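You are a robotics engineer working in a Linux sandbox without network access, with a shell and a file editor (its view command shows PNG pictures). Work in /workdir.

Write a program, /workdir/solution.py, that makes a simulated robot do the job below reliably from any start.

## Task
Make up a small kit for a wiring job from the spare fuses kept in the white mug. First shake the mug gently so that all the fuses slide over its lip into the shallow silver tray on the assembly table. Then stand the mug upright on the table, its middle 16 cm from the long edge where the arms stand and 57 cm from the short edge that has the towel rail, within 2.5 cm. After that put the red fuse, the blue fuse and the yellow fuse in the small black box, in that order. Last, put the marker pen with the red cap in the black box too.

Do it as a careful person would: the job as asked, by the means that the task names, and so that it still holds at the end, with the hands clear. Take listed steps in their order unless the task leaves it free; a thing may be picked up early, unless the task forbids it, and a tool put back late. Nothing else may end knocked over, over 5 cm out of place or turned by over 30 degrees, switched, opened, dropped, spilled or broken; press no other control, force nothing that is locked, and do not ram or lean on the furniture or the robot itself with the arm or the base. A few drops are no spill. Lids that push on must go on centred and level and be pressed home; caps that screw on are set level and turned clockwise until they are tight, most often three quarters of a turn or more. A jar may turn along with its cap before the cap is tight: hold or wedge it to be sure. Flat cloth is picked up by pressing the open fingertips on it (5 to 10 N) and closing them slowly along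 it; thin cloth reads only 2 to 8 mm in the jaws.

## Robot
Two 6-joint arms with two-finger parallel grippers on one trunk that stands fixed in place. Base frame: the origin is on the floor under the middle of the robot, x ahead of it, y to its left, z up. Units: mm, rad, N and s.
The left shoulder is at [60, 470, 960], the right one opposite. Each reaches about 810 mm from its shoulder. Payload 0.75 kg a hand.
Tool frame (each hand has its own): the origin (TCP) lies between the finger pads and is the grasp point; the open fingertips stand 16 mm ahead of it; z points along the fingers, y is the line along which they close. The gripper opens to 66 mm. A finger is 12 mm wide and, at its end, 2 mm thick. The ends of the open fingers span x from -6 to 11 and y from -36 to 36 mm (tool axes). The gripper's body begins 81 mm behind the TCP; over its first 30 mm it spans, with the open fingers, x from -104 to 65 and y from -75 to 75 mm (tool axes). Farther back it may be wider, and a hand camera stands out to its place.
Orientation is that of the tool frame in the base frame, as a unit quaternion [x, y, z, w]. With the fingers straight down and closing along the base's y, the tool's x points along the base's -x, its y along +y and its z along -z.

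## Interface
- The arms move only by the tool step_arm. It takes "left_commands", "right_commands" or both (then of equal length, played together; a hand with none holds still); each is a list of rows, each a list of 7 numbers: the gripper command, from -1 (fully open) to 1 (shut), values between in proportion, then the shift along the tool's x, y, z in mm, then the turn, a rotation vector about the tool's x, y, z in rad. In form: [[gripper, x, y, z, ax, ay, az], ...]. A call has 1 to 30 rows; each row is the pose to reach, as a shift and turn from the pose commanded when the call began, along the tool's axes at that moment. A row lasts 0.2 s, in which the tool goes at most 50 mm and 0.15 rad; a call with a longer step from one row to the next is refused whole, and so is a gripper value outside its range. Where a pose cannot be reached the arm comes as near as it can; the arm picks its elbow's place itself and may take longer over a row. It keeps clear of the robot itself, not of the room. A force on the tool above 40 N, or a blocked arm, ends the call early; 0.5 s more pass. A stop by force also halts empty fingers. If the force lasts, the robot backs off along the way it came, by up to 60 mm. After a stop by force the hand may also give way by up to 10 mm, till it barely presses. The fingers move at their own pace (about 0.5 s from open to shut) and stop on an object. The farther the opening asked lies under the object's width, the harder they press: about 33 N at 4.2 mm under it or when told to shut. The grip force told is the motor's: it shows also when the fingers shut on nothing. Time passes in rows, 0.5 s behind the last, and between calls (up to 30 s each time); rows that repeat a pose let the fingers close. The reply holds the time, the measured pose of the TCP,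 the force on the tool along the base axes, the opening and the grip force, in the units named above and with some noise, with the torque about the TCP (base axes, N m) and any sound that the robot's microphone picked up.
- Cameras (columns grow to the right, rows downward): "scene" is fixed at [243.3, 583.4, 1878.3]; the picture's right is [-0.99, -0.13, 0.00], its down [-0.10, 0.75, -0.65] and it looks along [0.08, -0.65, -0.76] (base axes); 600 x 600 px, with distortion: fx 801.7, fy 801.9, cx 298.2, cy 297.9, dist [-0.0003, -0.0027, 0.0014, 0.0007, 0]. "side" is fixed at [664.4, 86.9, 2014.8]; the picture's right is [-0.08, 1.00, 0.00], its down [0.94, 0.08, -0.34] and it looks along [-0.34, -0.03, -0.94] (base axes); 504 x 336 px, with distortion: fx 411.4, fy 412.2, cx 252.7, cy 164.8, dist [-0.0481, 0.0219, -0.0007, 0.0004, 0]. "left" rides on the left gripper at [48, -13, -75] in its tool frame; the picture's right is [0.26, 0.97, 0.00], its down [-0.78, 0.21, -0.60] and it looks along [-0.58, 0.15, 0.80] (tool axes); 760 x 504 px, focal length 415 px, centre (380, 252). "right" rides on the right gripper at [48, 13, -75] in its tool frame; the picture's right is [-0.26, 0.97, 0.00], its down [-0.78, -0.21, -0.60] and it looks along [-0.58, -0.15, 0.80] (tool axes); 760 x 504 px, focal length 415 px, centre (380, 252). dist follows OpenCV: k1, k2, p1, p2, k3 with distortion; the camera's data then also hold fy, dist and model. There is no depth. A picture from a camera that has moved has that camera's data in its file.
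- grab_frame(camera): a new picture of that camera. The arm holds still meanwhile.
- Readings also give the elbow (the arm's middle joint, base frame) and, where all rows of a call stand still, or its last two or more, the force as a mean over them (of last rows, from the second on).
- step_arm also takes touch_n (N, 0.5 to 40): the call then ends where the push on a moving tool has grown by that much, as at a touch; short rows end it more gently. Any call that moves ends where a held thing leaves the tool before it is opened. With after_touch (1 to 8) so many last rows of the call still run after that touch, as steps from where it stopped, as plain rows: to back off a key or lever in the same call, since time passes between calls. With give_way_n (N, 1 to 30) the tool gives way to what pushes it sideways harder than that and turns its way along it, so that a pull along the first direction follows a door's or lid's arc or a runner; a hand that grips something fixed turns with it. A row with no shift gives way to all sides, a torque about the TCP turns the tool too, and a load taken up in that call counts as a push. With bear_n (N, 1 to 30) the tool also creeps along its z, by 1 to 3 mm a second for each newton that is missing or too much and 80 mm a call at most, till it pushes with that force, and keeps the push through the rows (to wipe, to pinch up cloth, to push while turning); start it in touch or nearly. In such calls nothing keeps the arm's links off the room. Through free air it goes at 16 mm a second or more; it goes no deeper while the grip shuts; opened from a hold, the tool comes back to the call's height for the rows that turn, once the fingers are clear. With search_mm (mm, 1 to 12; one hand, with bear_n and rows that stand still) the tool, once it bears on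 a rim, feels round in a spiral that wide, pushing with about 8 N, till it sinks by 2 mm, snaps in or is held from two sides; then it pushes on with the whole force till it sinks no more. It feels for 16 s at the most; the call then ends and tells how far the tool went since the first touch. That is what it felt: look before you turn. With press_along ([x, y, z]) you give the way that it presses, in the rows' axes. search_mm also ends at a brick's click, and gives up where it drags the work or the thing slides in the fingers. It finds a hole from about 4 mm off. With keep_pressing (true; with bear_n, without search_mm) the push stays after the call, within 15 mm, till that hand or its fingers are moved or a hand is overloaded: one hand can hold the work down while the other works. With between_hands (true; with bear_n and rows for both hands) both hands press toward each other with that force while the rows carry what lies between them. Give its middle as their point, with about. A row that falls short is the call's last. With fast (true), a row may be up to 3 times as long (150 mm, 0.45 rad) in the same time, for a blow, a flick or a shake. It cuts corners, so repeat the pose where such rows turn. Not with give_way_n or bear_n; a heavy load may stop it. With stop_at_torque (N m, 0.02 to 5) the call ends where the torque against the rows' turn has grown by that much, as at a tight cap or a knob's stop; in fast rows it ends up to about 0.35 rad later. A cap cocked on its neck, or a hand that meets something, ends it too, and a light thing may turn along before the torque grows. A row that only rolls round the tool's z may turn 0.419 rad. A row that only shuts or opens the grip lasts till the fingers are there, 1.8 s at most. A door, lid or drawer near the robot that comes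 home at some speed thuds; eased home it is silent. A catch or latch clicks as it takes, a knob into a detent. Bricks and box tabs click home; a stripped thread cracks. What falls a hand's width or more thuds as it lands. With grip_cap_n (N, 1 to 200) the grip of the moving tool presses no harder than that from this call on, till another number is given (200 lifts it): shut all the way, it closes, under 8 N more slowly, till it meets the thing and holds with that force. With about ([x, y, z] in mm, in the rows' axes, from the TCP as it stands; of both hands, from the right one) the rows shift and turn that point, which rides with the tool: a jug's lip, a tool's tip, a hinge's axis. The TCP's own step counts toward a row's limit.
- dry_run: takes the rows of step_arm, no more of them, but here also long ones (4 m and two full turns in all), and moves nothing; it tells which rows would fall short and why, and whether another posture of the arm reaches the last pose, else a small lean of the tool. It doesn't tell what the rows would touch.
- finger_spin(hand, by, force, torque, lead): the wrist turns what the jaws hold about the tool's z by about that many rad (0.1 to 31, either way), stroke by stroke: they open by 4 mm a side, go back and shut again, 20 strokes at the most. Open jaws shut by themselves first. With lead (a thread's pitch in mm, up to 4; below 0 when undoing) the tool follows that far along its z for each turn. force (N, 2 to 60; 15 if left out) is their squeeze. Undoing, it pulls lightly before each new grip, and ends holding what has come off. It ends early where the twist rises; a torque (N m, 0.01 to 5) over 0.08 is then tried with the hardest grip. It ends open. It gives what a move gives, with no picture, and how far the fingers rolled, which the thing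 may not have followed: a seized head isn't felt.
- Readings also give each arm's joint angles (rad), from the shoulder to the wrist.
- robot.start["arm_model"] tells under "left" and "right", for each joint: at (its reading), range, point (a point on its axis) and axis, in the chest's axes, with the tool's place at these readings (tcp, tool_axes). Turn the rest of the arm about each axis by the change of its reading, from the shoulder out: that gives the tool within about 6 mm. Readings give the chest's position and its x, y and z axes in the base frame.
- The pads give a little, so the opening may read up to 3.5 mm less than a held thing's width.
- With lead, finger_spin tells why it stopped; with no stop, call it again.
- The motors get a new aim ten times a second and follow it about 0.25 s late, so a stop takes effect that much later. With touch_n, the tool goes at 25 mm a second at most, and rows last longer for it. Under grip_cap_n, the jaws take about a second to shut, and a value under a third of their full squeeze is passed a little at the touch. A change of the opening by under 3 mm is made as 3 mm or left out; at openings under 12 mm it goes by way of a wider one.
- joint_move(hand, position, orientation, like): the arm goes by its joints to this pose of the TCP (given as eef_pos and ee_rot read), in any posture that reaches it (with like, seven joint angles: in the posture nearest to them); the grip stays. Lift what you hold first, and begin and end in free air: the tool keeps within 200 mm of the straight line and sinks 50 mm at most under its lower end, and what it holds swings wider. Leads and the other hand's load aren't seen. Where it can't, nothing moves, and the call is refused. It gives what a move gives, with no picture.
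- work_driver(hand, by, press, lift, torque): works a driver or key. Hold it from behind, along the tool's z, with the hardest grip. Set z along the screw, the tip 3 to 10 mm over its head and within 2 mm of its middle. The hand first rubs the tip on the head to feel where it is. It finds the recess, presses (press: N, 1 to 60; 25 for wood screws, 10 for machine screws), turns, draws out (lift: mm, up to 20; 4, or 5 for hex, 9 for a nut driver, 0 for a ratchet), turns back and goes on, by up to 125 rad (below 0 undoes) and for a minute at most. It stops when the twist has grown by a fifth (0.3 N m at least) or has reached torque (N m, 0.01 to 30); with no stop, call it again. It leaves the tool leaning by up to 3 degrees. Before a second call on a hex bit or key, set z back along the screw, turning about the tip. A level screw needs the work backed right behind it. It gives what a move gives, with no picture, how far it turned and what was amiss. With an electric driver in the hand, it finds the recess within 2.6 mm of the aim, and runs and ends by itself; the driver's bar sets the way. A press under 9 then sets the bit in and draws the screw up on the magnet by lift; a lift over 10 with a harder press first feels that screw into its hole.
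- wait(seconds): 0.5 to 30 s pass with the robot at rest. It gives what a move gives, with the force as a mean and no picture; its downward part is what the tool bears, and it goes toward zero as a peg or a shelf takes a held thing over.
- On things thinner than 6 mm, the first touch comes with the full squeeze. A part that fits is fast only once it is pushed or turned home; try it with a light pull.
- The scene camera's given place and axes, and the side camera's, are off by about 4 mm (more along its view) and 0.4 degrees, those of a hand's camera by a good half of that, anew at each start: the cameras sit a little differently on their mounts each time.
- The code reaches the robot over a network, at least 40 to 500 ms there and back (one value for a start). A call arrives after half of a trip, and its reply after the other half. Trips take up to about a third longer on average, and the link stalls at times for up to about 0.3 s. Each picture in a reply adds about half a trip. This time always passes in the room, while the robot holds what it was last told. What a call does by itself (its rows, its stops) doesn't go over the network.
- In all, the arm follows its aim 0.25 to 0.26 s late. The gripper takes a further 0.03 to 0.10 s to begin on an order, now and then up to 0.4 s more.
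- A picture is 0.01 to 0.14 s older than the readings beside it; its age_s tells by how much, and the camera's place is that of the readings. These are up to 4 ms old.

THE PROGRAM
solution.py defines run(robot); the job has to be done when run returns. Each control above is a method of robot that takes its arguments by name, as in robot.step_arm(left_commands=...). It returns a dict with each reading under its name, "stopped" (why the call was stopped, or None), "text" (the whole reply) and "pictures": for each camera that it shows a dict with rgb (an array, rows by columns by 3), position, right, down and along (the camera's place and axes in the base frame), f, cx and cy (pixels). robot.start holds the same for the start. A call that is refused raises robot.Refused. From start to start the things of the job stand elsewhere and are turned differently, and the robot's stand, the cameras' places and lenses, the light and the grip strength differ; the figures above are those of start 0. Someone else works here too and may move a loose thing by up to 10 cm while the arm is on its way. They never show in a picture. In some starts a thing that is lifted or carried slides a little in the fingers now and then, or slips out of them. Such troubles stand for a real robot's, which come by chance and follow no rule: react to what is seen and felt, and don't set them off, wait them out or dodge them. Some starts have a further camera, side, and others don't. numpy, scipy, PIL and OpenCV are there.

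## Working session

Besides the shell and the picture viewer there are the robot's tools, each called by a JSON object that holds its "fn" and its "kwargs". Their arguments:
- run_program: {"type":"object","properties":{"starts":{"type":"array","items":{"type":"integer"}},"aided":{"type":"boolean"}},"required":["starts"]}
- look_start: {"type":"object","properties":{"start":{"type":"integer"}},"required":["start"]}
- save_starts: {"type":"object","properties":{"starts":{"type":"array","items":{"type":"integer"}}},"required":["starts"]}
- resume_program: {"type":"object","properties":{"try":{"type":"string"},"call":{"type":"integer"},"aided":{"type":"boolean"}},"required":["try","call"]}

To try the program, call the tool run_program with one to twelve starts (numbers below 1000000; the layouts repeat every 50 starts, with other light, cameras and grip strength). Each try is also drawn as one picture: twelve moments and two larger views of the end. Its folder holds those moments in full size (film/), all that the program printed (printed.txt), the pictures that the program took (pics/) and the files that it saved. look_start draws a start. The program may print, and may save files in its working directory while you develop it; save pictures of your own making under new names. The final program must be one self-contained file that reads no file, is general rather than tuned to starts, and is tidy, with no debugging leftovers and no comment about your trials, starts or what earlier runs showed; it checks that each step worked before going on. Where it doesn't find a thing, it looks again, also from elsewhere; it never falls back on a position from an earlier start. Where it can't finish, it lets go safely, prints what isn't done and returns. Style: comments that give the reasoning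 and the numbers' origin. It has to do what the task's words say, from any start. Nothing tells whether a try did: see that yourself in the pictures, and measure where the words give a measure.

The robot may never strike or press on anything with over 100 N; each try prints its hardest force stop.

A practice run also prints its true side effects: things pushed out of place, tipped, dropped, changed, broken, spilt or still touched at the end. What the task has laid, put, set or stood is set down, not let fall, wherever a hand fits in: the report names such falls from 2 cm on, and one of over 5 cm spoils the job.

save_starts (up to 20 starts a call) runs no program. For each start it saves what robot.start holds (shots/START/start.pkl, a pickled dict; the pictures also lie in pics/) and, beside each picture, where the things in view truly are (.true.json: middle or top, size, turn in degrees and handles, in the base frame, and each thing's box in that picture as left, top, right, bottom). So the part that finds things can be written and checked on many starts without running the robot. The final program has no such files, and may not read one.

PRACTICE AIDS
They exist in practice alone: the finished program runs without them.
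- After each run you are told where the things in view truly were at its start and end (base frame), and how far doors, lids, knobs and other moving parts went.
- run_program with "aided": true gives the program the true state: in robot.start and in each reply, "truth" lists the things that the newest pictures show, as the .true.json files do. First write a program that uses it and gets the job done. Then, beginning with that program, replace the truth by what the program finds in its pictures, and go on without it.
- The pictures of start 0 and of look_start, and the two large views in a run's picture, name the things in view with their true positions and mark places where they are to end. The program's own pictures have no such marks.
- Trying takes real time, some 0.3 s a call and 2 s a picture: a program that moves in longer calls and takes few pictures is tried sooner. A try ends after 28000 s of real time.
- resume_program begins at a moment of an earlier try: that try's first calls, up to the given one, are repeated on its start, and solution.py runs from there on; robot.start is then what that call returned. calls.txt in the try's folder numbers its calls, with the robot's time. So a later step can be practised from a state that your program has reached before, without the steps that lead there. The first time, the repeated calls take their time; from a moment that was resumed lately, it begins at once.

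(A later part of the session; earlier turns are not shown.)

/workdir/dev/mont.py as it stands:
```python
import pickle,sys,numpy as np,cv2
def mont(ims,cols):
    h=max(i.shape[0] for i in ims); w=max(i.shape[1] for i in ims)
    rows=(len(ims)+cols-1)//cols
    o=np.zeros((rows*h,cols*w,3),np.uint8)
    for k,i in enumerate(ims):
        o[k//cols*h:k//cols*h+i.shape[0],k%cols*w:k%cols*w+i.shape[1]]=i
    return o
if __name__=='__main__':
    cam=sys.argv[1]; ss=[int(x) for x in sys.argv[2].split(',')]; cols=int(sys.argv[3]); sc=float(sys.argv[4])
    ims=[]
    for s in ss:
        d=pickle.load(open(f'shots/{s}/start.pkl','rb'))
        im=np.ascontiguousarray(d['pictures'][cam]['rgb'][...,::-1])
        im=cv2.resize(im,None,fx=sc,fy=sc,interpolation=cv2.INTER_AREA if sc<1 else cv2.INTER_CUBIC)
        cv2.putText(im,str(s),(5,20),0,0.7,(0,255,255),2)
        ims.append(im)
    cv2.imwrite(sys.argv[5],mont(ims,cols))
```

```bash
cd /workdir && ls -la . src dev runs && cat src/10_geometry.py && cat src/20_vision.py
```

```text
.:
total 44
drwxr-xr-x  9 agent agent 4096 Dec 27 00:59 .
drwxr-xr-x 22 root  root  4096 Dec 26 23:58 ..
drwxr-xr-x  2 agent agent 4096 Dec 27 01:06 dev
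drwxr-xr-x  2 agent agent 4096 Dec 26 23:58 pics
drwxr-xr-x 19 agent agent 4096 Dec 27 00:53 runs
drwxr-xr-x 52 agent agent 4096 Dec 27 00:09 shots
-rw-r--r--  1 agent agent 5977 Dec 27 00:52 solution.py
drwxr-xr-x  2 agent agent 4096 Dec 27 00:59 src
drwxr-xr-x  3 agent agent 4096 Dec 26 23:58 start0
drwxr-xr-x  2 agent agent 4096 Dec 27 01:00 v

dev:
total 128
drwxr-xr-x 2 agent agent  4096 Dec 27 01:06 .
drwxr-xr-x 9 agent agent  4096 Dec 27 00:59 ..
-rw-r--r-- 1 agent agent 13176 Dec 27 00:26 aided.py
-rw-r--r-- 1 agent agent 14036 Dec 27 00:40 aided2.py
-rw-r--r-- 1 agent agent  5642 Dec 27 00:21 base.py
-rw-r--r-- 1 agent agent   619 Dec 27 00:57 data.py
-rw-r--r-- 1 agent agent  1766 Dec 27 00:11 e1.py
-rw-r--r-- 1 agent agent  1460 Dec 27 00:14 e2.py
-rw-r--r-- 1 agent agent  1233 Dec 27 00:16 e3.py
-rw-r--r-- 1 agent agent  1903 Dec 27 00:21 e4.py
-rw-r--r-- 1 agent agent   649 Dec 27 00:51 lag.py
-rwxr-xr-x 1 agent agent    57 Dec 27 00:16 last.sh
-rw-r--r-- 1 agent agent  1769 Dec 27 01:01 lib.py
-rw-r--r-- 1 agent agent   830 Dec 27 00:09 mont.py
-rw-r--r-- 1 agent agent   450 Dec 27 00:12 mp.py
-rw-r--r-- 1 agent agent  1933 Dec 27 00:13 ov.py
-rw-r--r-- 1 agent agent   552 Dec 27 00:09 summ.py
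-rw-r--r-- 1 agent agent  1616 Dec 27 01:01 t_dims.py
-rw-r--r-- 1 agent agent  1689 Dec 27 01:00 t_finger.py
-rw-r--r-- 1 agent agent   890 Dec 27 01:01 t_hand.py
-rw-r--r-- 1 agent agent  2220 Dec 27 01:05 t_handle.py
-rw-r--r-- 1 agent agent  2449 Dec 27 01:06 t_handle2.py
-rw-r--r-- 1 agent agent  1468 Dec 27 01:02 t_mugs.py
-rw-r--r-- 1 agent agent   971 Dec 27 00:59 t_scene.py
-rw-r--r-- 1 agent agent   483 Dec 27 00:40 tr.py

runs:
total 76
drwxr-xr-x 19 agent agent 4096 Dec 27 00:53 .
drwxr-xr-x  9 agent agent 4096 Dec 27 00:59 ..
drwxr-xr-x  3 agent agent 4096 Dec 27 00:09 004_start3
drwxr-xr-x  4 agent agent 4096 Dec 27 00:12 005_start3
drwxr-xr-x  4 agent agent 4096 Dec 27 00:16 006_start3
drwxr-xr-x  4 agent agent 4096 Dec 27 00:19 007_start3
drwxr-xr-x  4 agent agent 4096 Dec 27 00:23 008_start3
drwxr-xr-x  4 agent agent 4096 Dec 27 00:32 009_start3
drwxr-xr-x  4 agent agent 4096 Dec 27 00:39 010_start3
drwxr-xr-x  4 agent agent 4096 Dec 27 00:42 011_start0
drwxr-xr-x  4 agent agent 4096 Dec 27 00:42 011_start1
drwxr-xr-x  4 agent agent 4096 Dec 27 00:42 011_start17
drwxr-xr-x  4 agent agent 4096 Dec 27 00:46 011_start2
drwxr-xr-x  4 agent agent 4096 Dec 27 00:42 011_start34
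drwxr-xr-x  4 agent agent 4096 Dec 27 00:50 011_start4
drwxr-xr-x  4 agent agent 4096 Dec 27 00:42 011_start5
drwxr-xr-x  4 agent agent 4096 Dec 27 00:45 011_start6
drwxr-xr-x  4 agent agent 4096 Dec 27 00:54 012_start2
drwxr-xr-x  4 agent agent 4096 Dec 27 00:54 012_start6

src:
total 24
drwxr-xr-x 2 agent agent  4096 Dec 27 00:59 .
drwxr-xr-x 9 agent agent  4096 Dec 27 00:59 ..
-rw-r--r-- 1 agent agent  1460 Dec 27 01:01 10_geometry.py
-rw-r--r-- 1 agent agent 10927 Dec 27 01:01 20_vision.py
import cv2
import numpy as np
from scipy.spatial.transform import Rotation

UP = np.array([0.0, 0.0, 1.0])
TABLE = 920.0
RANDOM = np.random.default_rng(0)


def rot(vector):
    return Rotation.from_rotvec(vector).as_matrix()


def rotvec(matrix):
    return Rotation.from_matrix(matrix).as_rotvec()


def flat(angle):
    return np.array([np.cos(angle), np.sin(angle), 0.0])


def length(vector):
    return np.linalg.norm(vector, axis=-1)


def ramp(value, low, high):
    return np.clip((value - low) / (high - low), 0, 1)


def wrap(angle, period=2 * np.pi):
    return (angle + period / 2) % period - period / 2


def grid(*axes):
    return np.stack(np.meshgrid(*axes, indexing="ij"), -1).reshape(-1, len(axes)).astype(float)


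def tool_axes(heading, pitch):
    """Tool that points along `heading`, `pitch` under the horizon, closing level."""
    return rot(heading * UP) @ rot([0, np.pi / 2 + pitch, 0])


def finger_corners(opening):
    """Both fingers' cross-sections from tip to root (tool frame): [finger, section, corner, xyz]."""
    sections = []
    for depth, front in ((0, 8.9), (42, 17.7), (58, 31), (72, 33)):
        back, inner, outer = -2.5 - 0.19 * depth, 0.04 * depth, 1.2 + 0.37 * min(depth, 64)
        sections.append([[x, opening / 2 + y, 16 - depth]
                         for x, y in ((back, inner), (front, inner), (front, outer), (back, outer))])
    return np.array([sections, sections]) * [[[[1, -1, 1]]], [[[1, 1, 1]]]]


EDGE, DARK, WHITE, RED, NOT_RED, NOT_DARK = range(6)
BINS = 12
NEUTRAL = 0.4


def line(points, spacing=8.0, radius=0.0, facing=(0, 0, 0), kind=EDGE, weight=1.0):
    """Marks along a polyline, as rows of point, tangent, facing, radius, kind and weight."""
    points = np.array(points, float)
    steps = length(np.diff(points, axis=0))
    ends = np.r_[0, np.cumsum(steps)]
    count = max(1, round(ends[-1] / spacing))
    marks = []
    for along in (np.arange(count) + 0.5) * ends[-1] / count:
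        i = np.searchsorted(ends, along) - 1
        tangent = (points[i + 1] - points[i]) / steps[i]
        marks.append([*(points[i] + tangent * (along - ends[i])), *tangent, *facing, radius, kind, weight])
    return np.array(marks)


def tube(points, radius, spacing=8.0, **more):
    """Both outlines of a round bar."""
    return np.vstack([line(points, spacing, side * radius, **more) for side in (-1, 1)])


def ring(radius, height, count=24, outward=False, **more):
    marks = line([radius * flat(a) + height * UP for a in np.linspace(0, 2 * np.pi, 5 * count + 1)],
                 2 * np.pi * radius / count, **more)
    marks[:, 6:8] = outward * marks[:, :2]
    return marks


def open_box(size, wall, floor):
    """Rim, foot and floor edges of a tray; the lower ones show from one side only."""
    marks = []
    for quarter in range(4):
        out, along = flat(quarter * np.pi / 2), flat((quarter + 1) * np.pi / 2)
        half_out, half_along = abs(out) @ size / 2, abs(along) @ size / 2
        for inset, height, facing, weight in ((0, size[2], 0, 1), (wall, size[2], 0, 1),
                                              (0, 0, 1, 0.5), (wall, floor, -1, 0.5)):
            middle = (half_out - inset) * out + height * UP
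            marks.append(line([middle - (half_along - wall) * along, middle + (half_along - wall) * along],
                              14, facing=facing * out, weight=weight))
    return np.vstack(marks)


TRAY_SIZE = np.array([160.0, 110.0, 30.0])
BOX_SIZE = np.array([130.0, 120.0, 55.0])
WALL, FLOOR = 3.5, 4.0
HANDLE = [(41, 0, 78), (52, 0, 78), (62, 0, 74), (69, 0, 66), (72, 0, 55), (70, 0, 43), (63, 0, 31),
          (53, 0, 23), (41, 0, 19)]
SHAPES = {
    "tray": open_box(TRAY_SIZE, WALL, FLOOR),
    "box": np.vstack([open_box(BOX_SIZE, WALL, FLOOR), ring(45, 50, 12, kind=DARK, weight=3)]),
    "mug": np.vstack([ring(39, 95), ring(34.5, 95, weight=0.5), ring(38.5, 2, outward=True),
                      tube([(0, 0, 5), (0, 0, 85)], 39, 12), tube(HANDLE, 5.5),
                      line(HANDLE, kind=WHITE), ring(36.5, 94, 12, kind=WHITE, weight=2)]),
    "pen": np.vstack([tube([(22, 0, 9), (66, 0, 9)], 9), tube([(-60, 0, 9), (20, 0, 9)], 8.3, weight=0.5),
                      line([(67, -6, 9), (67, 6, 9)], 4), line([(-67, -5, 9), (-67, 5, 9)], 4),
                      line([(26, 0, 9), (64, 0, 9)], kind=RED, weight=3),
                      tube([(26, 0, 9), (64, 0, 9)], 17, 20, kind=NOT_RED),
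                      line([(-64, 0, 9), (-62, 0, 9)], kind=RED, weight=2),
                      line([(-54, 0, 9), (14, 0, 9)], 12, kind=WHITE, weight=1.5)]),
}


class View:
    """A picture with its camera, prepared for matching shapes against it."""

    def __init__(self, picture, hand=None):
        self.rgb = np.ascontiguousarray(picture["rgb"])
        self.eye = np.array(picture["position"], float)
        self.axes = np.array([picture["right"], picture["down"], picture["along"]], float)
        self.focal = np.array([picture["f"], picture.get("fy", picture["f"])], np.float32)
        self.middle = np.array([picture["cx"], picture["cy"]], np.float32)
        if "dist" in picture:
            lens = np.array([[self.focal[0], 0, self.middle[0]], [0, self.focal[1], self.middle[1]], [0, 0, 1]])
            self.rgb = cv2.undistort(self.rgb, lens, np.array(picture["dist"], float))
        self.open = np.zeros(self.rgb.shape[:2], np.uint8)
        self.open[2:-2, 2:-2] = 1
        self.pivot = None
        if hand:
            self.pivot, axes, opening = hand
            for finger in finger_corners(opening):
                for i in range(3):
                    self.cover(self.pivot + finger[i:i + 2].reshape(-1, 3) @ axes.T)
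        self.logs = np.log(cv2.GaussianBlur(self.rgb.astype(np.float32), (0, 0), 0.8) + 12)
        self.gaps = self.edge_gaps()
        light = np.exp(self.logs.mean(axis=2)) - 12
        red = ramp(self.logs[..., 0] - self.logs[..., 1:].max(axis=2), 0.3, 0.7)
        white = ramp(light, 100, 160) * ramp(np.ptp(self.logs, axis=2), 0.45, 0.25)
        dark = ramp(light, 95, 55)
        self.colours = np.array([0 * red, dark, white, red, 1 - red, 1 - dark], np.float32)

    def pixels(self, points):
        seen = (points - self.eye) @ self.axes.T
        return seen[..., :2] / np.maximum(seen[..., 2:], 1) * self.focal + self.middle

    def cover(self, points, margin=5):
        """Marks the outline of these points as hidden."""
        hull = cv2.convexHull(np.clip(self.pixels(points), -8000, 8000).astype(np.int32))
        cv2.fillConvexPoly(self.open, hull, 0)
        cv2.polylines(self.open, [hull], True, 0, 2 * margin)

    def edge_gaps(self):
        """For each of BINS directions, every pixel's distance to the nearest edge that runs that way."""
        slopes = [cv2.Sobel(self.logs, cv2.CV_32F, *order) for order in ((1, 0), (0, 1))]
        strength = np.hypot(*slopes)
        best = strength.argmax(axis=2)[..., None]
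        dx, dy = (np.take_along_axis(slope, best, 2)[..., 0] for slope in slopes)
        level = 1000 * max(0.12, 2.5 * np.median(strength.max(axis=2)))
        edges = cv2.Canny((1000 * dx).astype(np.int16), (1000 * dy).astype(np.int16), 0.6 * level, level, L2gradient=True)
        direction = np.arctan2(dx, -dy) * BINS / np.pi
        edges = (edges > 0) & (self.open > 0)
        return np.array([cv2.distanceTransform(
            (~edges | (abs(wrap(direction - k, BINS)) > 1)).astype(np.uint8), cv2.DIST_L2, 3) for k in range(BINS)])

    def match(self, marks, poses, slack):
        """How well the marks fit at each pose, from 0 to 1, and the share of them that is in view."""
        marks = marks.astype(np.float32)
        axes = (self.axes @ pose_axes(poses)).astype(np.float32)
        at, tangent, facing = (np.moveaxis(axes @ marks[:, i:i + 3].T, 1, 0) for i in (0, 3, 6))
        at = at + ((poses[:, :3] - self.eye) @ self.axes.T).T[..., None].astype(np.float32)
        seen = (facing * at).sum(axis=0) <= 0
        radius, kind, weight = marks[:, 9], marks[:, 10].astype(int), marks[:, 11]
        if radius.any():
            side = np.cross(tangent, at, axis=0)
            side /= (side * side).sum(axis=0) + 1
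            sine = np.minimum((side * side).sum(axis=0) * radius ** 2, 0.9)
            at = (at + np.cross(tangent, side, axis=0) * radius ** 2
                  + side * radius * np.sqrt((1 - sine) / (side * side + 1e-12).sum(axis=0)))
        depth = np.maximum(at[2], 1)
        x, y = at[0] / depth, at[1] / depth
        rows, columns = self.open.shape
        u = np.clip(x * self.focal[0] + self.middle[0], 0, columns - 1).astype(int)
        v = np.clip(y * self.focal[1] + self.middle[1], 0, rows - 1).astype(int)
        seen &= (self.open[v, u] > 0) & (depth > 1)
        direction = np.arctan2(tangent[1] - y * tangent[2], tangent[0] - x * tangent[2])
        gap = self.gaps[np.rint(direction * BINS / np.pi).astype(int) % BINS, v, u]
        fit = np.where(kind == EDGE, 1 / (1 + (gap / (0.7 + slack * self.focal[0] / depth)) ** 2),
                       self.colours[kind, v, u])
        weight = weight / weight.sum()
        return np.where(seen, fit, NEUTRAL) @ weight, seen @ weight


def pose_axes(poses):
    """Rotations of poses, which are rows of x, y, z, heading and a tilt about the base's x and y."""
    return rot(poses[..., 4:6] @ np.eye(2, 3)) @ rot(poses[..., 3:4] * UP)


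def climb(score, start, spread, slacks, count=400):
    """Cross-entropy search for the best score near `start`; `spread` holds the first steps as rows."""
    best = start
    for slack in slacks:
        tries = np.vstack([best, start + RANDOM.normal(size=(count, len(spread))) @ spread])
        elite = tries[np.argsort(-score(tries, slack))[:count // 6]]
        best, spread = elite[0], (elite - start) / np.sqrt(len(elite))
        start = elite.mean(axis=0)
    return best


def levelled(view, poses):
    """Where things seen at these poses truly stand."""
    if view.pivot is None:
        return poses[..., :3]
    untilt = rot(-poses[..., 4:6] @ np.eye(2, 3))
    return view.pivot + (untilt @ (poses[..., :3] - view.pivot)[..., None])[..., 0]


def refine(view, marks, pose, slack=4.0):
    """Fits a shape that stands on the table; returns the pose, the score and the share in view."""
    spread = np.diag([slack, slack, 0, 0.02 * slack, 0, 0])
    if view.pivot is not None:
        ray = pose[:3] - view.eye
        spread = np.vstack([spread, [[*0.03 * ray, 0, 0, 0], [0, 0, 0, 0, 0.04, 0], [0, 0, 0, 0, 0, 0.04]]])

    def score(poses, slack):
        doubt = (length(poses[:, 4:6]) / 0.06) ** 2 + ((levelled(view, poses)[:, 2] - TABLE) / 5) ** 2
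        return view.match(marks, poses, slack)[0] - 0.008 * doubt

    pose = climb(score, pose, spread, np.geomspace(slack, 0.6, 8 if view.pivot is None else 20))
    return pose, score(pose[None], 1.0)[0], view.match(marks, pose[None], 1.0)[1][0]


def search(view, marks, places, headings, keep=5):
    """Tries a shape at all places and headings and refines the best few; returns them best first."""
    poses = np.array([[x, y, TABLE, heading, 0, 0] for x, y in places for heading in headings])
    for step, slack, share in ((5, 7.0, 0.08), (1, 5.0, 0.3)):
        scores = np.concatenate([view.match(marks[::step], poses[i:i + 2000], slack)[0]
                                 for i in range(0, len(poses), 2000)])
        poses = poses[np.argsort(-scores)[:max(100, int(share * len(poses)))]]
    found = []
    while len(poses) and len(found) < keep:
        found.append(refine(view, marks, poses[0]))
        poses = poses[(length(poses[:, :2] - poses[0, :2]) > 14) | (abs(wrap(poses[:, 3] - poses[0, 3])) > 0.3)]
    return sorted(found, key=lambda fit: -fit[1])


def mount_error(picture, tcp, axes, opening):
    """How far the fingers show from where they should (tool axes), and the score of that fit."""
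    marks = []
    for tip, root in finger_corners(opening)[:, :2] @ axes.T:
        marks += [line([tip[0], tip[1]], 2), line([tip[0], root[0]], 4), line([tip[2], root[2]], 4)]
    view, marks = View(picture), np.vstack(marks)

    def score(shifts, slack):
        poses = np.c_[tcp + shifts @ axes.T, 0 * shifts]
        return view.match(marks, poses, slack)[0] - 0.001 * length(shifts) ** 2

    shift = climb(score, np.zeros(3), 2.5 * np.eye(3), np.geomspace(2, 0.2, 10))
    return shift, score(shift[None], 0.3)[0]
```

```bash
cd /workdir && cat dev/lib.py dev/data.py dev/tr.py && cat dev/aided2.py
```

```text
import glob,sys,pickle,time,cv2,numpy as np
sys.path.insert(0,'/workdir/dev')
from data import *
from tr import load
from mont import mont
np.set_printoptions(precision=1,suppress=True,linewidth=200)
for _f in sorted(glob.glob('/workdir/src/*.py')): exec(compile(open(_f).read(),_f,'exec'))
def true_pose(T,n):
    o=T['marker pen' if n=='pen' else n]; a=np.radians(o['yaw']); c=np.array(o['centre'],float)
    if n=='mug': c-=19*flat(a)
    return np.array([c[0],c[1],920,a,0,0])
def draw(view,marks,pose,im=None,col=(0,255,0),sc=1):
    if im is None:
        im=np.ascontiguousarray(view.rgb[...,::-1]).copy()
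        cs,_=cv2.findContours(view.open,cv2.RETR_LIST,cv2.CHAIN_APPROX_SIMPLE); cv2.drawContours(im,cs,-1,(255,0,255),1)
        if sc!=1: im=cv2.resize(im,None,fx=sc,fy=sc,interpolation=cv2.INTER_CUBIC)
    if marks is None: return im
    R=pose_axes(pose)
    for m in marks:
        P=pose[:3]+R@m[:3];t=R@m[3:6];c=P-view.eye
        if (R@m[6:9])@c>0: continue
        s=np.cross(t,c);d=np.linalg.norm(s);s/=d;r=m[9]
        P=P+np.cross(t,s)*r*r/d+s*r*np.sqrt(max(0,1-r*r/d/d))
        if (P-view.eye)@view.axes[2]<5: continue
        a,b=(np.clip(view.pixels(np.array([P-1.5*t,P+1.5*t]))*sc-0.5,-3000,3000)*16).astype(int)
        if m[10]==0: cv2.line(im,tuple(a),tuple(b),col,1,cv2.LINE_AA,4)
        else: cv2.circle(im,tuple((a+b)//2),24,(255,128,0),-1,cv2.LINE_AA,4)
    return im

_M={}
def view_of(e):
    p=pic(e); h=hand(e)
    if h:
        key=(e['run'],e['cam'])
        if key not in _M:
            st=[x for x in entries(e['run']) if x['cam']==e['cam'] and hand(x)[2]>60][:3]
            _M[key]=max((mount_error(pic(x),*hand(x)) for x in st),key=lambda x:x[1])[0]
        p['position']=p['position']-h[1]@_M[key]
    return View(p,h)
import pickle,cv2,glob,sys,numpy as np
sys.path.insert(0,'/workdir/dev')
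from tr import truth_of
from scipy.spatial.transform import Rotation as Rot
def entries(run):
    T={}
    for i,e in enumerate(pickle.load(open(f'/workdir/runs/{run}/log.pkl','rb'))):
        t=truth_of(e['truth']); T={**T,**t}; e['T']=T; e['i']=i; e['run']=run
        yield e
def pic(e):
    p=dict(e['pic']); p['rgb']=cv2.imdecode(p.pop('png'),1); return p
def hand(e):
    if e['cam'] not in('left','right'): return None
    r=e['read'];h=e['cam']
    return np.array(r[h+'_eef_pos']),Rot.from_quat(r[h+'_ee_rot']).as_matrix(),r[h+'_width']
import json,glob,numpy as np
def truth_of(items):
    T={'fuses':[]}
    for o in items:
        n=o['name'] if o['name']!='parts tray' else ('tray' if o['size'][2]<40 else 'box')
        if n=='fuse': T['fuses'].append(o)
        else: T[n]=o
    return T
def load(s,cam='*'):
    it=[]
    for f in sorted(glob.glob(f'/workdir/shots/{s}/pics/*{cam}.true.json')):
        d=json.load(open(f)); it+=d if isinstance(d,list) else d.get('things',d.get('truth'))
    return truth_of(it)
import pickle, cv2
import numpy as np
from scipy.spatial.transform import Rotation as Rot
np.set_printoptions(precision=1, suppress=True, linewidth=200)
UP = np.array([0, 0, 1.])
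def rot(v): return Rot.from_rotvec(v).as_matrix()
def rv(R): return Rot.from_matrix(R).as_rotvec()
def flat(a): return np.array([np.cos(a), np.sin(a), 0.])
def tool_R(azim, pitch, roll=0.0):
    a, p = np.radians([azim, pitch])
    z = np.array([np.cos(a)*np.cos(p), np.sin(a)*np.cos(p), -np.sin(p)])
    y = np.array([-np.sin(a), np.cos(a), 0.0])
    return np.c_[np.cross(y, z), y, z] @ rot([0, 0, np.radians(roll)])
LOG = []; TXT = open('log.txt', 'w')
def say(*a): print(*a, file=TXT, flush=True)
class Arm:
    def __init__(s, robot, h):
        s.robot, s.h = robot, h; s.r = robot.start; s.g = -1.0
        s.S = np.array([60, 470 if h == 'left' else -470, 960.]); s.aim = s.pose()
    def pose(s): return np.array(s.r[s.h+'_eef_pos']), Rot.from_quat(s.r[s.h+'_ee_rot']).as_matrix()
    def ik(s, p, R):
        w = p-200*R[:, 2]-s.S
        psi = np.arctan2(w[1], w[0]); r = np.hypot(w[0], w[1]); D = np.hypot(r, w[2])
        if D > 600: return None
        a = np.arctan2(r, w[2])
        up = a-np.arccos((305.9**2+D*D-300**2)/(2*305.9*D)); fore = a+np.arccos((300**2+D*D-305.9**2)/(2*300*D))
        W = (rot([0, 0, psi])@rot([0, fore, 0])).T@R
        return np.array([psi, up, fore, np.arctan2(W[1, 2], W[0, 2]), np.arccos(np.clip(W[2, 2], -1, 1)), np.arctan2(W[2, 1], -W[2, 0])])
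    def ok(s, p, R):
        q = s.ik(p, R)
        return q is not None and abs(q[3]) < 2.6 and 0.35 < q[4] < 2.15 and abs(q[5]) < 2.9 and q[2]-q[1] > 0.35
    def fk(s, q):
        Z = rot([0, 0, q[0]]); F = Z@rot([0, q[2], 0]); R = F@rot([0, 0, q[3]])@rot([0, q[4], 0])@rot([0, 0, q[5]])
        return s.S+305.9*(Z@rot([0, q[1], 0]))[:, 2]+300*F[:, 2]+200*R[:, 2], R
    def path(s, poses, tag='', hold=1, **kw):
        poses = list(poses)+[poses[-1]]*hold
        while poses:
            part, poses = poses[:30], poses[30:]
            p0, R0 = s.aim
            s.r = s.robot.step_arm(**{s.h+'_commands': [[float(x) for x in (s.g, *(R0.T@(p-p0)), *rv(R0.T@R))] for p, R in part]}, **kw)
            s.aim = part[-1]
            if s.r['stopped']: s.aim = s.pose(); break
        r = s.r
        say(f"{s.h[0]} {tag:8s} t {r['clock']:6.1f} at", s.pose()[0], 'lag', s.pose()[0]-s.aim[0], 'F', np.array(r[s.h+'_contact_force']), 'w', r[s.h+'_width'], r[s.h+'_grasp_force'], r['stopped'] or '', [l for l in r['text'].split('\n') if not l.startswith(('left', 'right', 'chest', 'clock', 'stopped'))] or '')
        return r['stopped']
    def line(s, p, R=None, step=30, turn=0.1, **kw):
        p = np.array(p, float); p0, R0 = s.aim; R = R0 if R is None else R; w = rv(R0.T@R)
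        n = int(max(1, np.ceil(np.linalg.norm(p-p0)/step), np.ceil(np.linalg.norm(w)/turn)))
        return s.path([(p0+(p-p0)*k/n, R0@rot(w*k/n)) for k in range(1, n+1)], **kw)
    def swing(s, p, R, **kw):
        q0, q1 = s.ik(*s.aim), s.ik(np.array(p, float), R)
        if q0 is None or q1 is None: return s.line(p, R, **kw)
        for n in range(2, 200):
            P = [s.fk(q0+(q1-q0)*k/n) for k in range(n+1)]
            if all(np.linalg.norm(a[0]-b[0]) < 40 and np.linalg.norm(rv(a[1].T@b[1])) < 0.12 for a, b in zip(P, P[1:])): break
        return s.path(P[1:], **kw)
    def by(s, d, **kw): return s.line(s.aim[0]+d, **kw)
    def settle(s, p, n=2):
        for k in range(n):
            e = p-s.pose()[0]
            if np.linalg.norm(e) < 1.5: break
            s.by(e, tag='fix')
    def grip(s, w, n=4, **kw):
        s.g = float(np.clip(1-w/33, -1, 1)); return s.path([s.aim], 'grip', n, **kw)
    def look(s, tag, cam=None):
        cam = cam or s.h
        r = s.robot.grab_frame(camera=cam); p = dict(r['pictures'][cam]); p['png'] = cv2.imencode('.png', p.pop('rgb'))[1]
        LOG.append(dict(tag=tag, cam=cam, pic=p, truth=r['truth'], hand=s.h, read={k: v for k, v in s.r.items() if k not in ('pictures', 'truth')}))
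        for o in r['truth']:
            n = o['name'] if o['name'] != 'parts tray' else ('tray' if o['size'][2] < 40 else 'box')
            if n in ('mug', 'tray', 'box', 'marker pen', 'assembly table'):
                if n in T and 'centre' in o and (n in ('tray', 'box') or (n == 'marker pen' and tag not in ('pen_lifted', 'penbox_far', 'penbox_hover', 'pen_down', 'box_after'))) and np.abs(np.subtract(T[n]['centre'], o['centre'])).max() > 4: say('   MOVED', n, T[n]['centre'], o['centre'], T[n]['yaw'], o['yaw'])
                T[n] = o
        T['fuses'] = [o for o in r['truth'] if o['name'] == 'fuse']
        say('   look', tag, 'mug', T['mug']['centre'], T['mug']['yaw'], T['mug']['tilt'], 'pen', T['marker pen']['centre'], T['marker pen']['yaw'], [(o['centre'], o['yaw'], o['tilt']) for o in T['fuses']]) if len(T) >= 6 else None
    def touch(s, z):
        s.by([0, 0, -10], step=3, hold=0, tag='pre')
        return s.line([*s.aim[0][:2], z], step=3, touch_n=5, tag='touch')
    def lean(s, p, azim=None, top=88):
        for pitch in range(top, 30, -3):
            az = np.degrees(np.arctan2(p[1]-s.S[1], p[0]-s.S[0])) if azim is None else azim
            R = tool_R(az, pitch)
            if s.ok(p, R) and s.ok(p+50*UP, R): return R
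T = {}
def mug_frame():
    m = T['mug']; hd = flat(np.radians(m['yaw'])); base = np.array(m['centre'])-19*hd; base[2] = 920
    return base, hd
def job(robot):
    L, Rr = Arm(robot, 'left'), Arm(robot, 'right')
    L.look('start', 'scene')
    top = T['assembly table']['top']; corner = np.array([top[0]-412, top[1]+923, 920.]); goal = corner+[160, -570, 0]
    if Rr.pose()[0][1] > -400: Rr.swing([300, -470, 1160], tool_R(0, 90))
    L.swing([corner[0]+10, 560, 1160], tool_R(20, 90)); L.look('corner_far')
    L.swing(corner+[10, -10, 90], tool_R(45, 90)); L.line(corner+[10, -10, 50]); L.look('corner_near'); L.by([0, 0, 130])
    for attempt in range(3):
        base, hd = mug_frame(); az = T['mug']['yaw']+90
        R = tool_R(az, 75); L.swing(base+hd*35-flat(np.radians(az))*75+[0, 0, 130], R); L.look('mug_far')
        base, hd = mug_frame()
        R = tool_R(az, 30); p = base+hd*73+[0, 0, 56]-R[:, 2]*2
        L.g = 1-28/33
        L.line(p-75*R[:, 2], R); L.look('mug_mid')
        L.line(p-40*R[:, 2], R, step=10); L.settle(p-40*R[:, 2]); L.look('mug_near')
        if np.linalg.norm(mug_frame()[0]-base) > 6: say('MUG MOVED'); L.by(-60*R[:, 2]+[0, 0, 60]); L.g = -1.0; continue
        L.by(40*R[:, 2], step=8); L.settle(p); L.look('mug_at')
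        if np.linalg.norm(mug_frame()[0]-base) > 12: say('MUG MOVED'); L.by(-90*R[:, 2]); L.by([0, 0, 60]); L.g = -1.0; continue
        break
    L.grip(0); L.look('mug_gripped')
    L.by([0, 0, 50], step=6); L.look('mug_lifted'); L.look('mug_lifted', 'scene')
    droop = np.radians(T['mug']['tilt']-2)
    Rw = rot(np.cross(UP, -hd)*droop)@np.c_[hd, np.cross(UP, hd), UP]
    Rm = R.T@Rw; pm = R.T@(Rw@np.array([-73, 0, -56.])+R[:, 2]*2)
    tray = np.array(T['tray']['centre']); long = flat(np.radians(T['tray']['yaw']))
    def pour(beta, kappa, tilt, lip):
        u = flat(beta); M = rot(np.cross(UP, u)*tilt)@np.c_[-u, np.cross(UP, -u), UP]
        o = lip-M@[-39, 0, 95]; M = M@rot([0, 0, kappa]); Rt = M@Rm.T
        return o-Rt@pm, Rt
    def lift(t): return 95*max(0, np.cos(np.radians(t)))+np.interp(t, [75, 92], [40, 6])
    best = None
    for b in range(-40, 100, 10):
        for k in range(-50, 51, 10):
            be, ka = np.radians([b, k]); lip = np.r_[tray[:2], 958]-25*flat(be)
            P = [pour(be, ka, np.radians(t), lip+[0, 0, lift(t)]+long*e) for t, e in ((10, 0), (50, 0), (90, 25), (90, -25), (120, 25), (120, -25))]
            if all(L.ok(*x) for x in P) and all(x[1][2, 2] < 0.0 for x in P):
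                c = abs(k)+0.3*abs(b-20)-40*min(L.ik(*x)[4] for x in P)
                if best is None or c < best[0]: best = c, be, ka
    _, be, ka = best; say('pour', np.degrees([be, ka])); lip = np.r_[tray[:2], 960]-25*flat(be)
    def pred():
        p, Rt = L.pose(); M = Rt@Rm; o = p+Rt@pm
        say('   PRED centre', o+M@[19, 0, 47.5], 'tilt', round(np.degrees(np.arccos(M[2, 2])), 1), 'true', T['mug']['centre'], T['mug']['tilt'], 'lip', o+M@rot([0, 0, -ka])@[-39, 0, 95])
    pred()
    L.by([0, 0, 25]); L.line(*pour(be, ka, np.radians(10), lip+[0, 0, lift(10)]-25*long), step=20, turn=0.06); L.look('carry', 'scene'); pred()
    way = [pour(be, ka, np.radians(t), lip+[0, 0, lift(t)]-25*long) for t in range(10, 89, 3)]
    L.path(way, 'tilt'); L.look('tilted', 'scene'); L.look('tilted')
    rows = []
    for k, t in enumerate(np.linspace(88, 118, 60)):
        p, R1 = pour(be, ka, np.radians(t), lip+[0, 0, 6]+long*(-25+50*k/59))
        rows.append((p+flat(be)*6*(-1)**k, R1))
    for k in range(4):
        L.path(rows[15*k:15*k+15], 'shake', hold=0); L.look('shake', 'scene'); pred()
    say('   LANDED', [(np.round(rot([0,0,-be])@(np.array(o['centre'])-np.r_[lip[:2],0]-25*flat(be))), o['yaw'], o['tilt']) for o in T['fuses']])
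    L.by([0, 0, 30])
    L.path([pour(be, ka, np.radians(t), lip+[0, 0, lift(t)+25]+25*long) for t in range(118, 5, -6)], 'untilt')
    Rset = np.c_[hd, np.cross(UP, hd), UP]@Rm.T; pset = goal-Rset@pm
    L.line(pset+[0, 0, 60], Rset, step=20, turn=0.06); L.line(pset+[0, 0, 25], step=6); L.settle(pset+[0, 0, 25]); L.look('mug_over', 'scene'); pred(); L.look('mug_over')
    L.touch(pset[2]-20); L.look('mug_down'); L.grip(0, 6, grip_cap_n=4); L.look('mug_soft'); L.by([0, 0, -3]); L.grip(22, grip_cap_n=200); L.look('mug_open'); L.by(-60*Rset[:, 2], step=8); L.g = -1.0
    L.line(goal+[-40, 60, 170], tool_R(-70, 70)); L.look('mug_after')
    say('RESULT mug', mug_frame()[0]-goal, T['mug']['tilt'])
    L.by([0, 0, 50]); L.swing([300, 470, 1160], tool_R(0, 90)); L.look('poured', 'scene')
    A = Rr
    def view(c, tag, dist=230):
        for pitch in range(100, 40, -5):
            R = tool_R(np.degrees(np.arctan2(c[1]-A.S[1], c[0]-A.S[0])), pitch)
            p = c-R@(np.array([48, 13, -75])+dist*np.array([-0.47, -0.13, 0.87]))
            if A.ok(p, R): break
        A.g = -1.0; A.swing(p, R); A.look(tag)
    def inside(o, n):
        d = rot([0, 0, -np.radians(T[n]['yaw'])])@np.subtract(o['centre'], T[n]['centre'])
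        return (np.abs(d[:2]) < np.array(T[n]['size'][:2])/2).all()
    done = 0; fails = {}
    for k in range(5):
        view(np.array(T['tray']['centre']), 'tray_far', 270)
        fs = [o for o in T['fuses'] if inside(o, 'tray')]
        if not fs: break
        f = max(fs, key=lambda o: o['centre'][2]-3*fails.get(tuple(np.round(np.array(o['centre'])/10)), 0)); key = tuple(np.round(np.array(f['centre'])/10)); fails[key] = fails.get(key, 0)+1; c = np.array(f['centre']); rad = np.degrees(np.arctan2(c[1]-A.S[1], c[0]-A.S[0]))
        az = rad+(f['yaw']+90-rad+90) % 180-90
        R = A.lean(c+16*UP, az)
        if R is None: az = rad+(f['yaw']-rad+45) % 90-45; R = A.lean(c+16*UP, az)
        if R is None: say('unreachable'); break
        p = np.r_[c[:2], 925]-16*R[:, 2]; A.g = 1-42/33
        A.line(p+[0, 0, 80], R); A.line(p+[0, 0, 45], step=8); A.settle(p+[0, 0, 45]); A.look('fuse_hover')
        if min(np.linalg.norm(np.subtract(o['centre'], c)) for o in T['fuses']+[dict(centre=[0, 0, 0])]) > 6: say('FUSE MOVED'); A.by([0, 0, 50]); continue
        A.by([0, 0, -15], step=4); A.touch(p[2]-14); A.by([0, 0, 2]); A.look('fuse_at'); A.grip(0, grip_cap_n=15); pass
        A.by([0, 0, 50], step=6); A.look('fuse_lifted')
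        if A.r['right_width'] < 4: say('EMPTY'); continue
        A.by([0, 0, 50])
        b = np.array(T['box']['centre']); by = np.radians(T['box']['yaw'])
        q = np.r_[b[:2], 930]+flat(by+np.pi/2)*(done-1)*34
        rad = np.degrees(np.arctan2(b[1]-A.S[1], b[0]-A.S[0])); az = rad+(T['box']['yaw']+90-rad+90) % 180-90
        R = A.lean(q+16*UP, az); q = q-16*R[:, 2]
        A.line(q+[0, 0, 110], R); A.look('box_far'); done or A.look('box_far', 'scene'); A.line(q+[0, 0, 65], step=10); A.look('box_hover')
        if np.linalg.norm(np.array(T['box']['centre'])-b) > 6: q = q+np.array(T['box']['centre'])-b; A.line(q+[0, 0, 65])
        A.line(q+[0, 0, 22], step=6); A.touch(q[2]-20); A.grip(A.r['right_width']+12); A.look('fuse_put'); A.by([0, 0, 90], step=10); done += 1
        if done == 3: view(np.array(T['box']['centre']), 'box_after', 250); break
    for k in range(3):
        view(np.array(T['marker pen']['centre']), 'pen_far', 250)
        f = T['marker pen']; c = np.array(f['centre']); rad = np.degrees(np.arctan2(c[1]-A.S[1], c[0]-A.S[0]))
        az = rad+(f['yaw']-rad+90) % 180-90
        R = A.lean(c+8*UP, az); p = np.r_[c[:2], 924]-16*R[:, 2]; A.g = 1-46/33
        A.line(p+[0, 0, 80], R); A.line(p+[0, 0, 40], step=8); A.settle(p+[0, 0, 40]); A.look('pen_hover')
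        if np.linalg.norm(np.array(T['marker pen']['centre'])-c) > 6: say('PEN MOVED'); A.by([0, 0, 50]); continue
        A.by([0, 0, -15], step=4); A.touch(p[2]-14); A.by([0, 0, 4]); A.look('pen_at'); A.grip(0, grip_cap_n=25)
        A.by([0, 0, 50], step=6); A.look('pen_lifted')
        if A.r['right_width'] < 4: say('EMPTY'); continue
        A.by([0, 0, 55])
        b = np.array(T['box']['centre']); rad = np.degrees(np.arctan2(b[1]-A.S[1], b[0]-A.S[0]))
        az = min((rad+(T['box']['yaw']+s*42-rad+90) % 180-90 for s in (1, -1)), key=lambda a: abs(a-rad))
        R = tool_R(az, np.degrees(np.arcsin(-R[2, 2]))); q = np.r_[b[:2], 930]-16*R[:, 2]
        A.line(q+[0, 0, 120], R); A.look('penbox_far'); A.line(q+[0, 0, 65], step=10); A.settle(q+[0, 0, 65]); A.look('penbox_hover')
        A.by([0, 0, -8], step=4); A.touch(q[2]-20); A.look('pen_down'); A.grip(A.r['right_width']+12); A.by([0, 0, 100], step=10)
        view(np.array(T['box']['centre']), 'box_after', 250)
        break
    A.swing([300, -470, 1160], tool_R(0, 90)); A.look('end', 'scene')
def run(robot):
    try: job(robot)
    except Exception:
        import traceback; say(traceback.format_exc()); print(traceback.format_exc()[-300:])
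    finally: pickle.dump(LOG, open('log.pkl', 'wb'))
```

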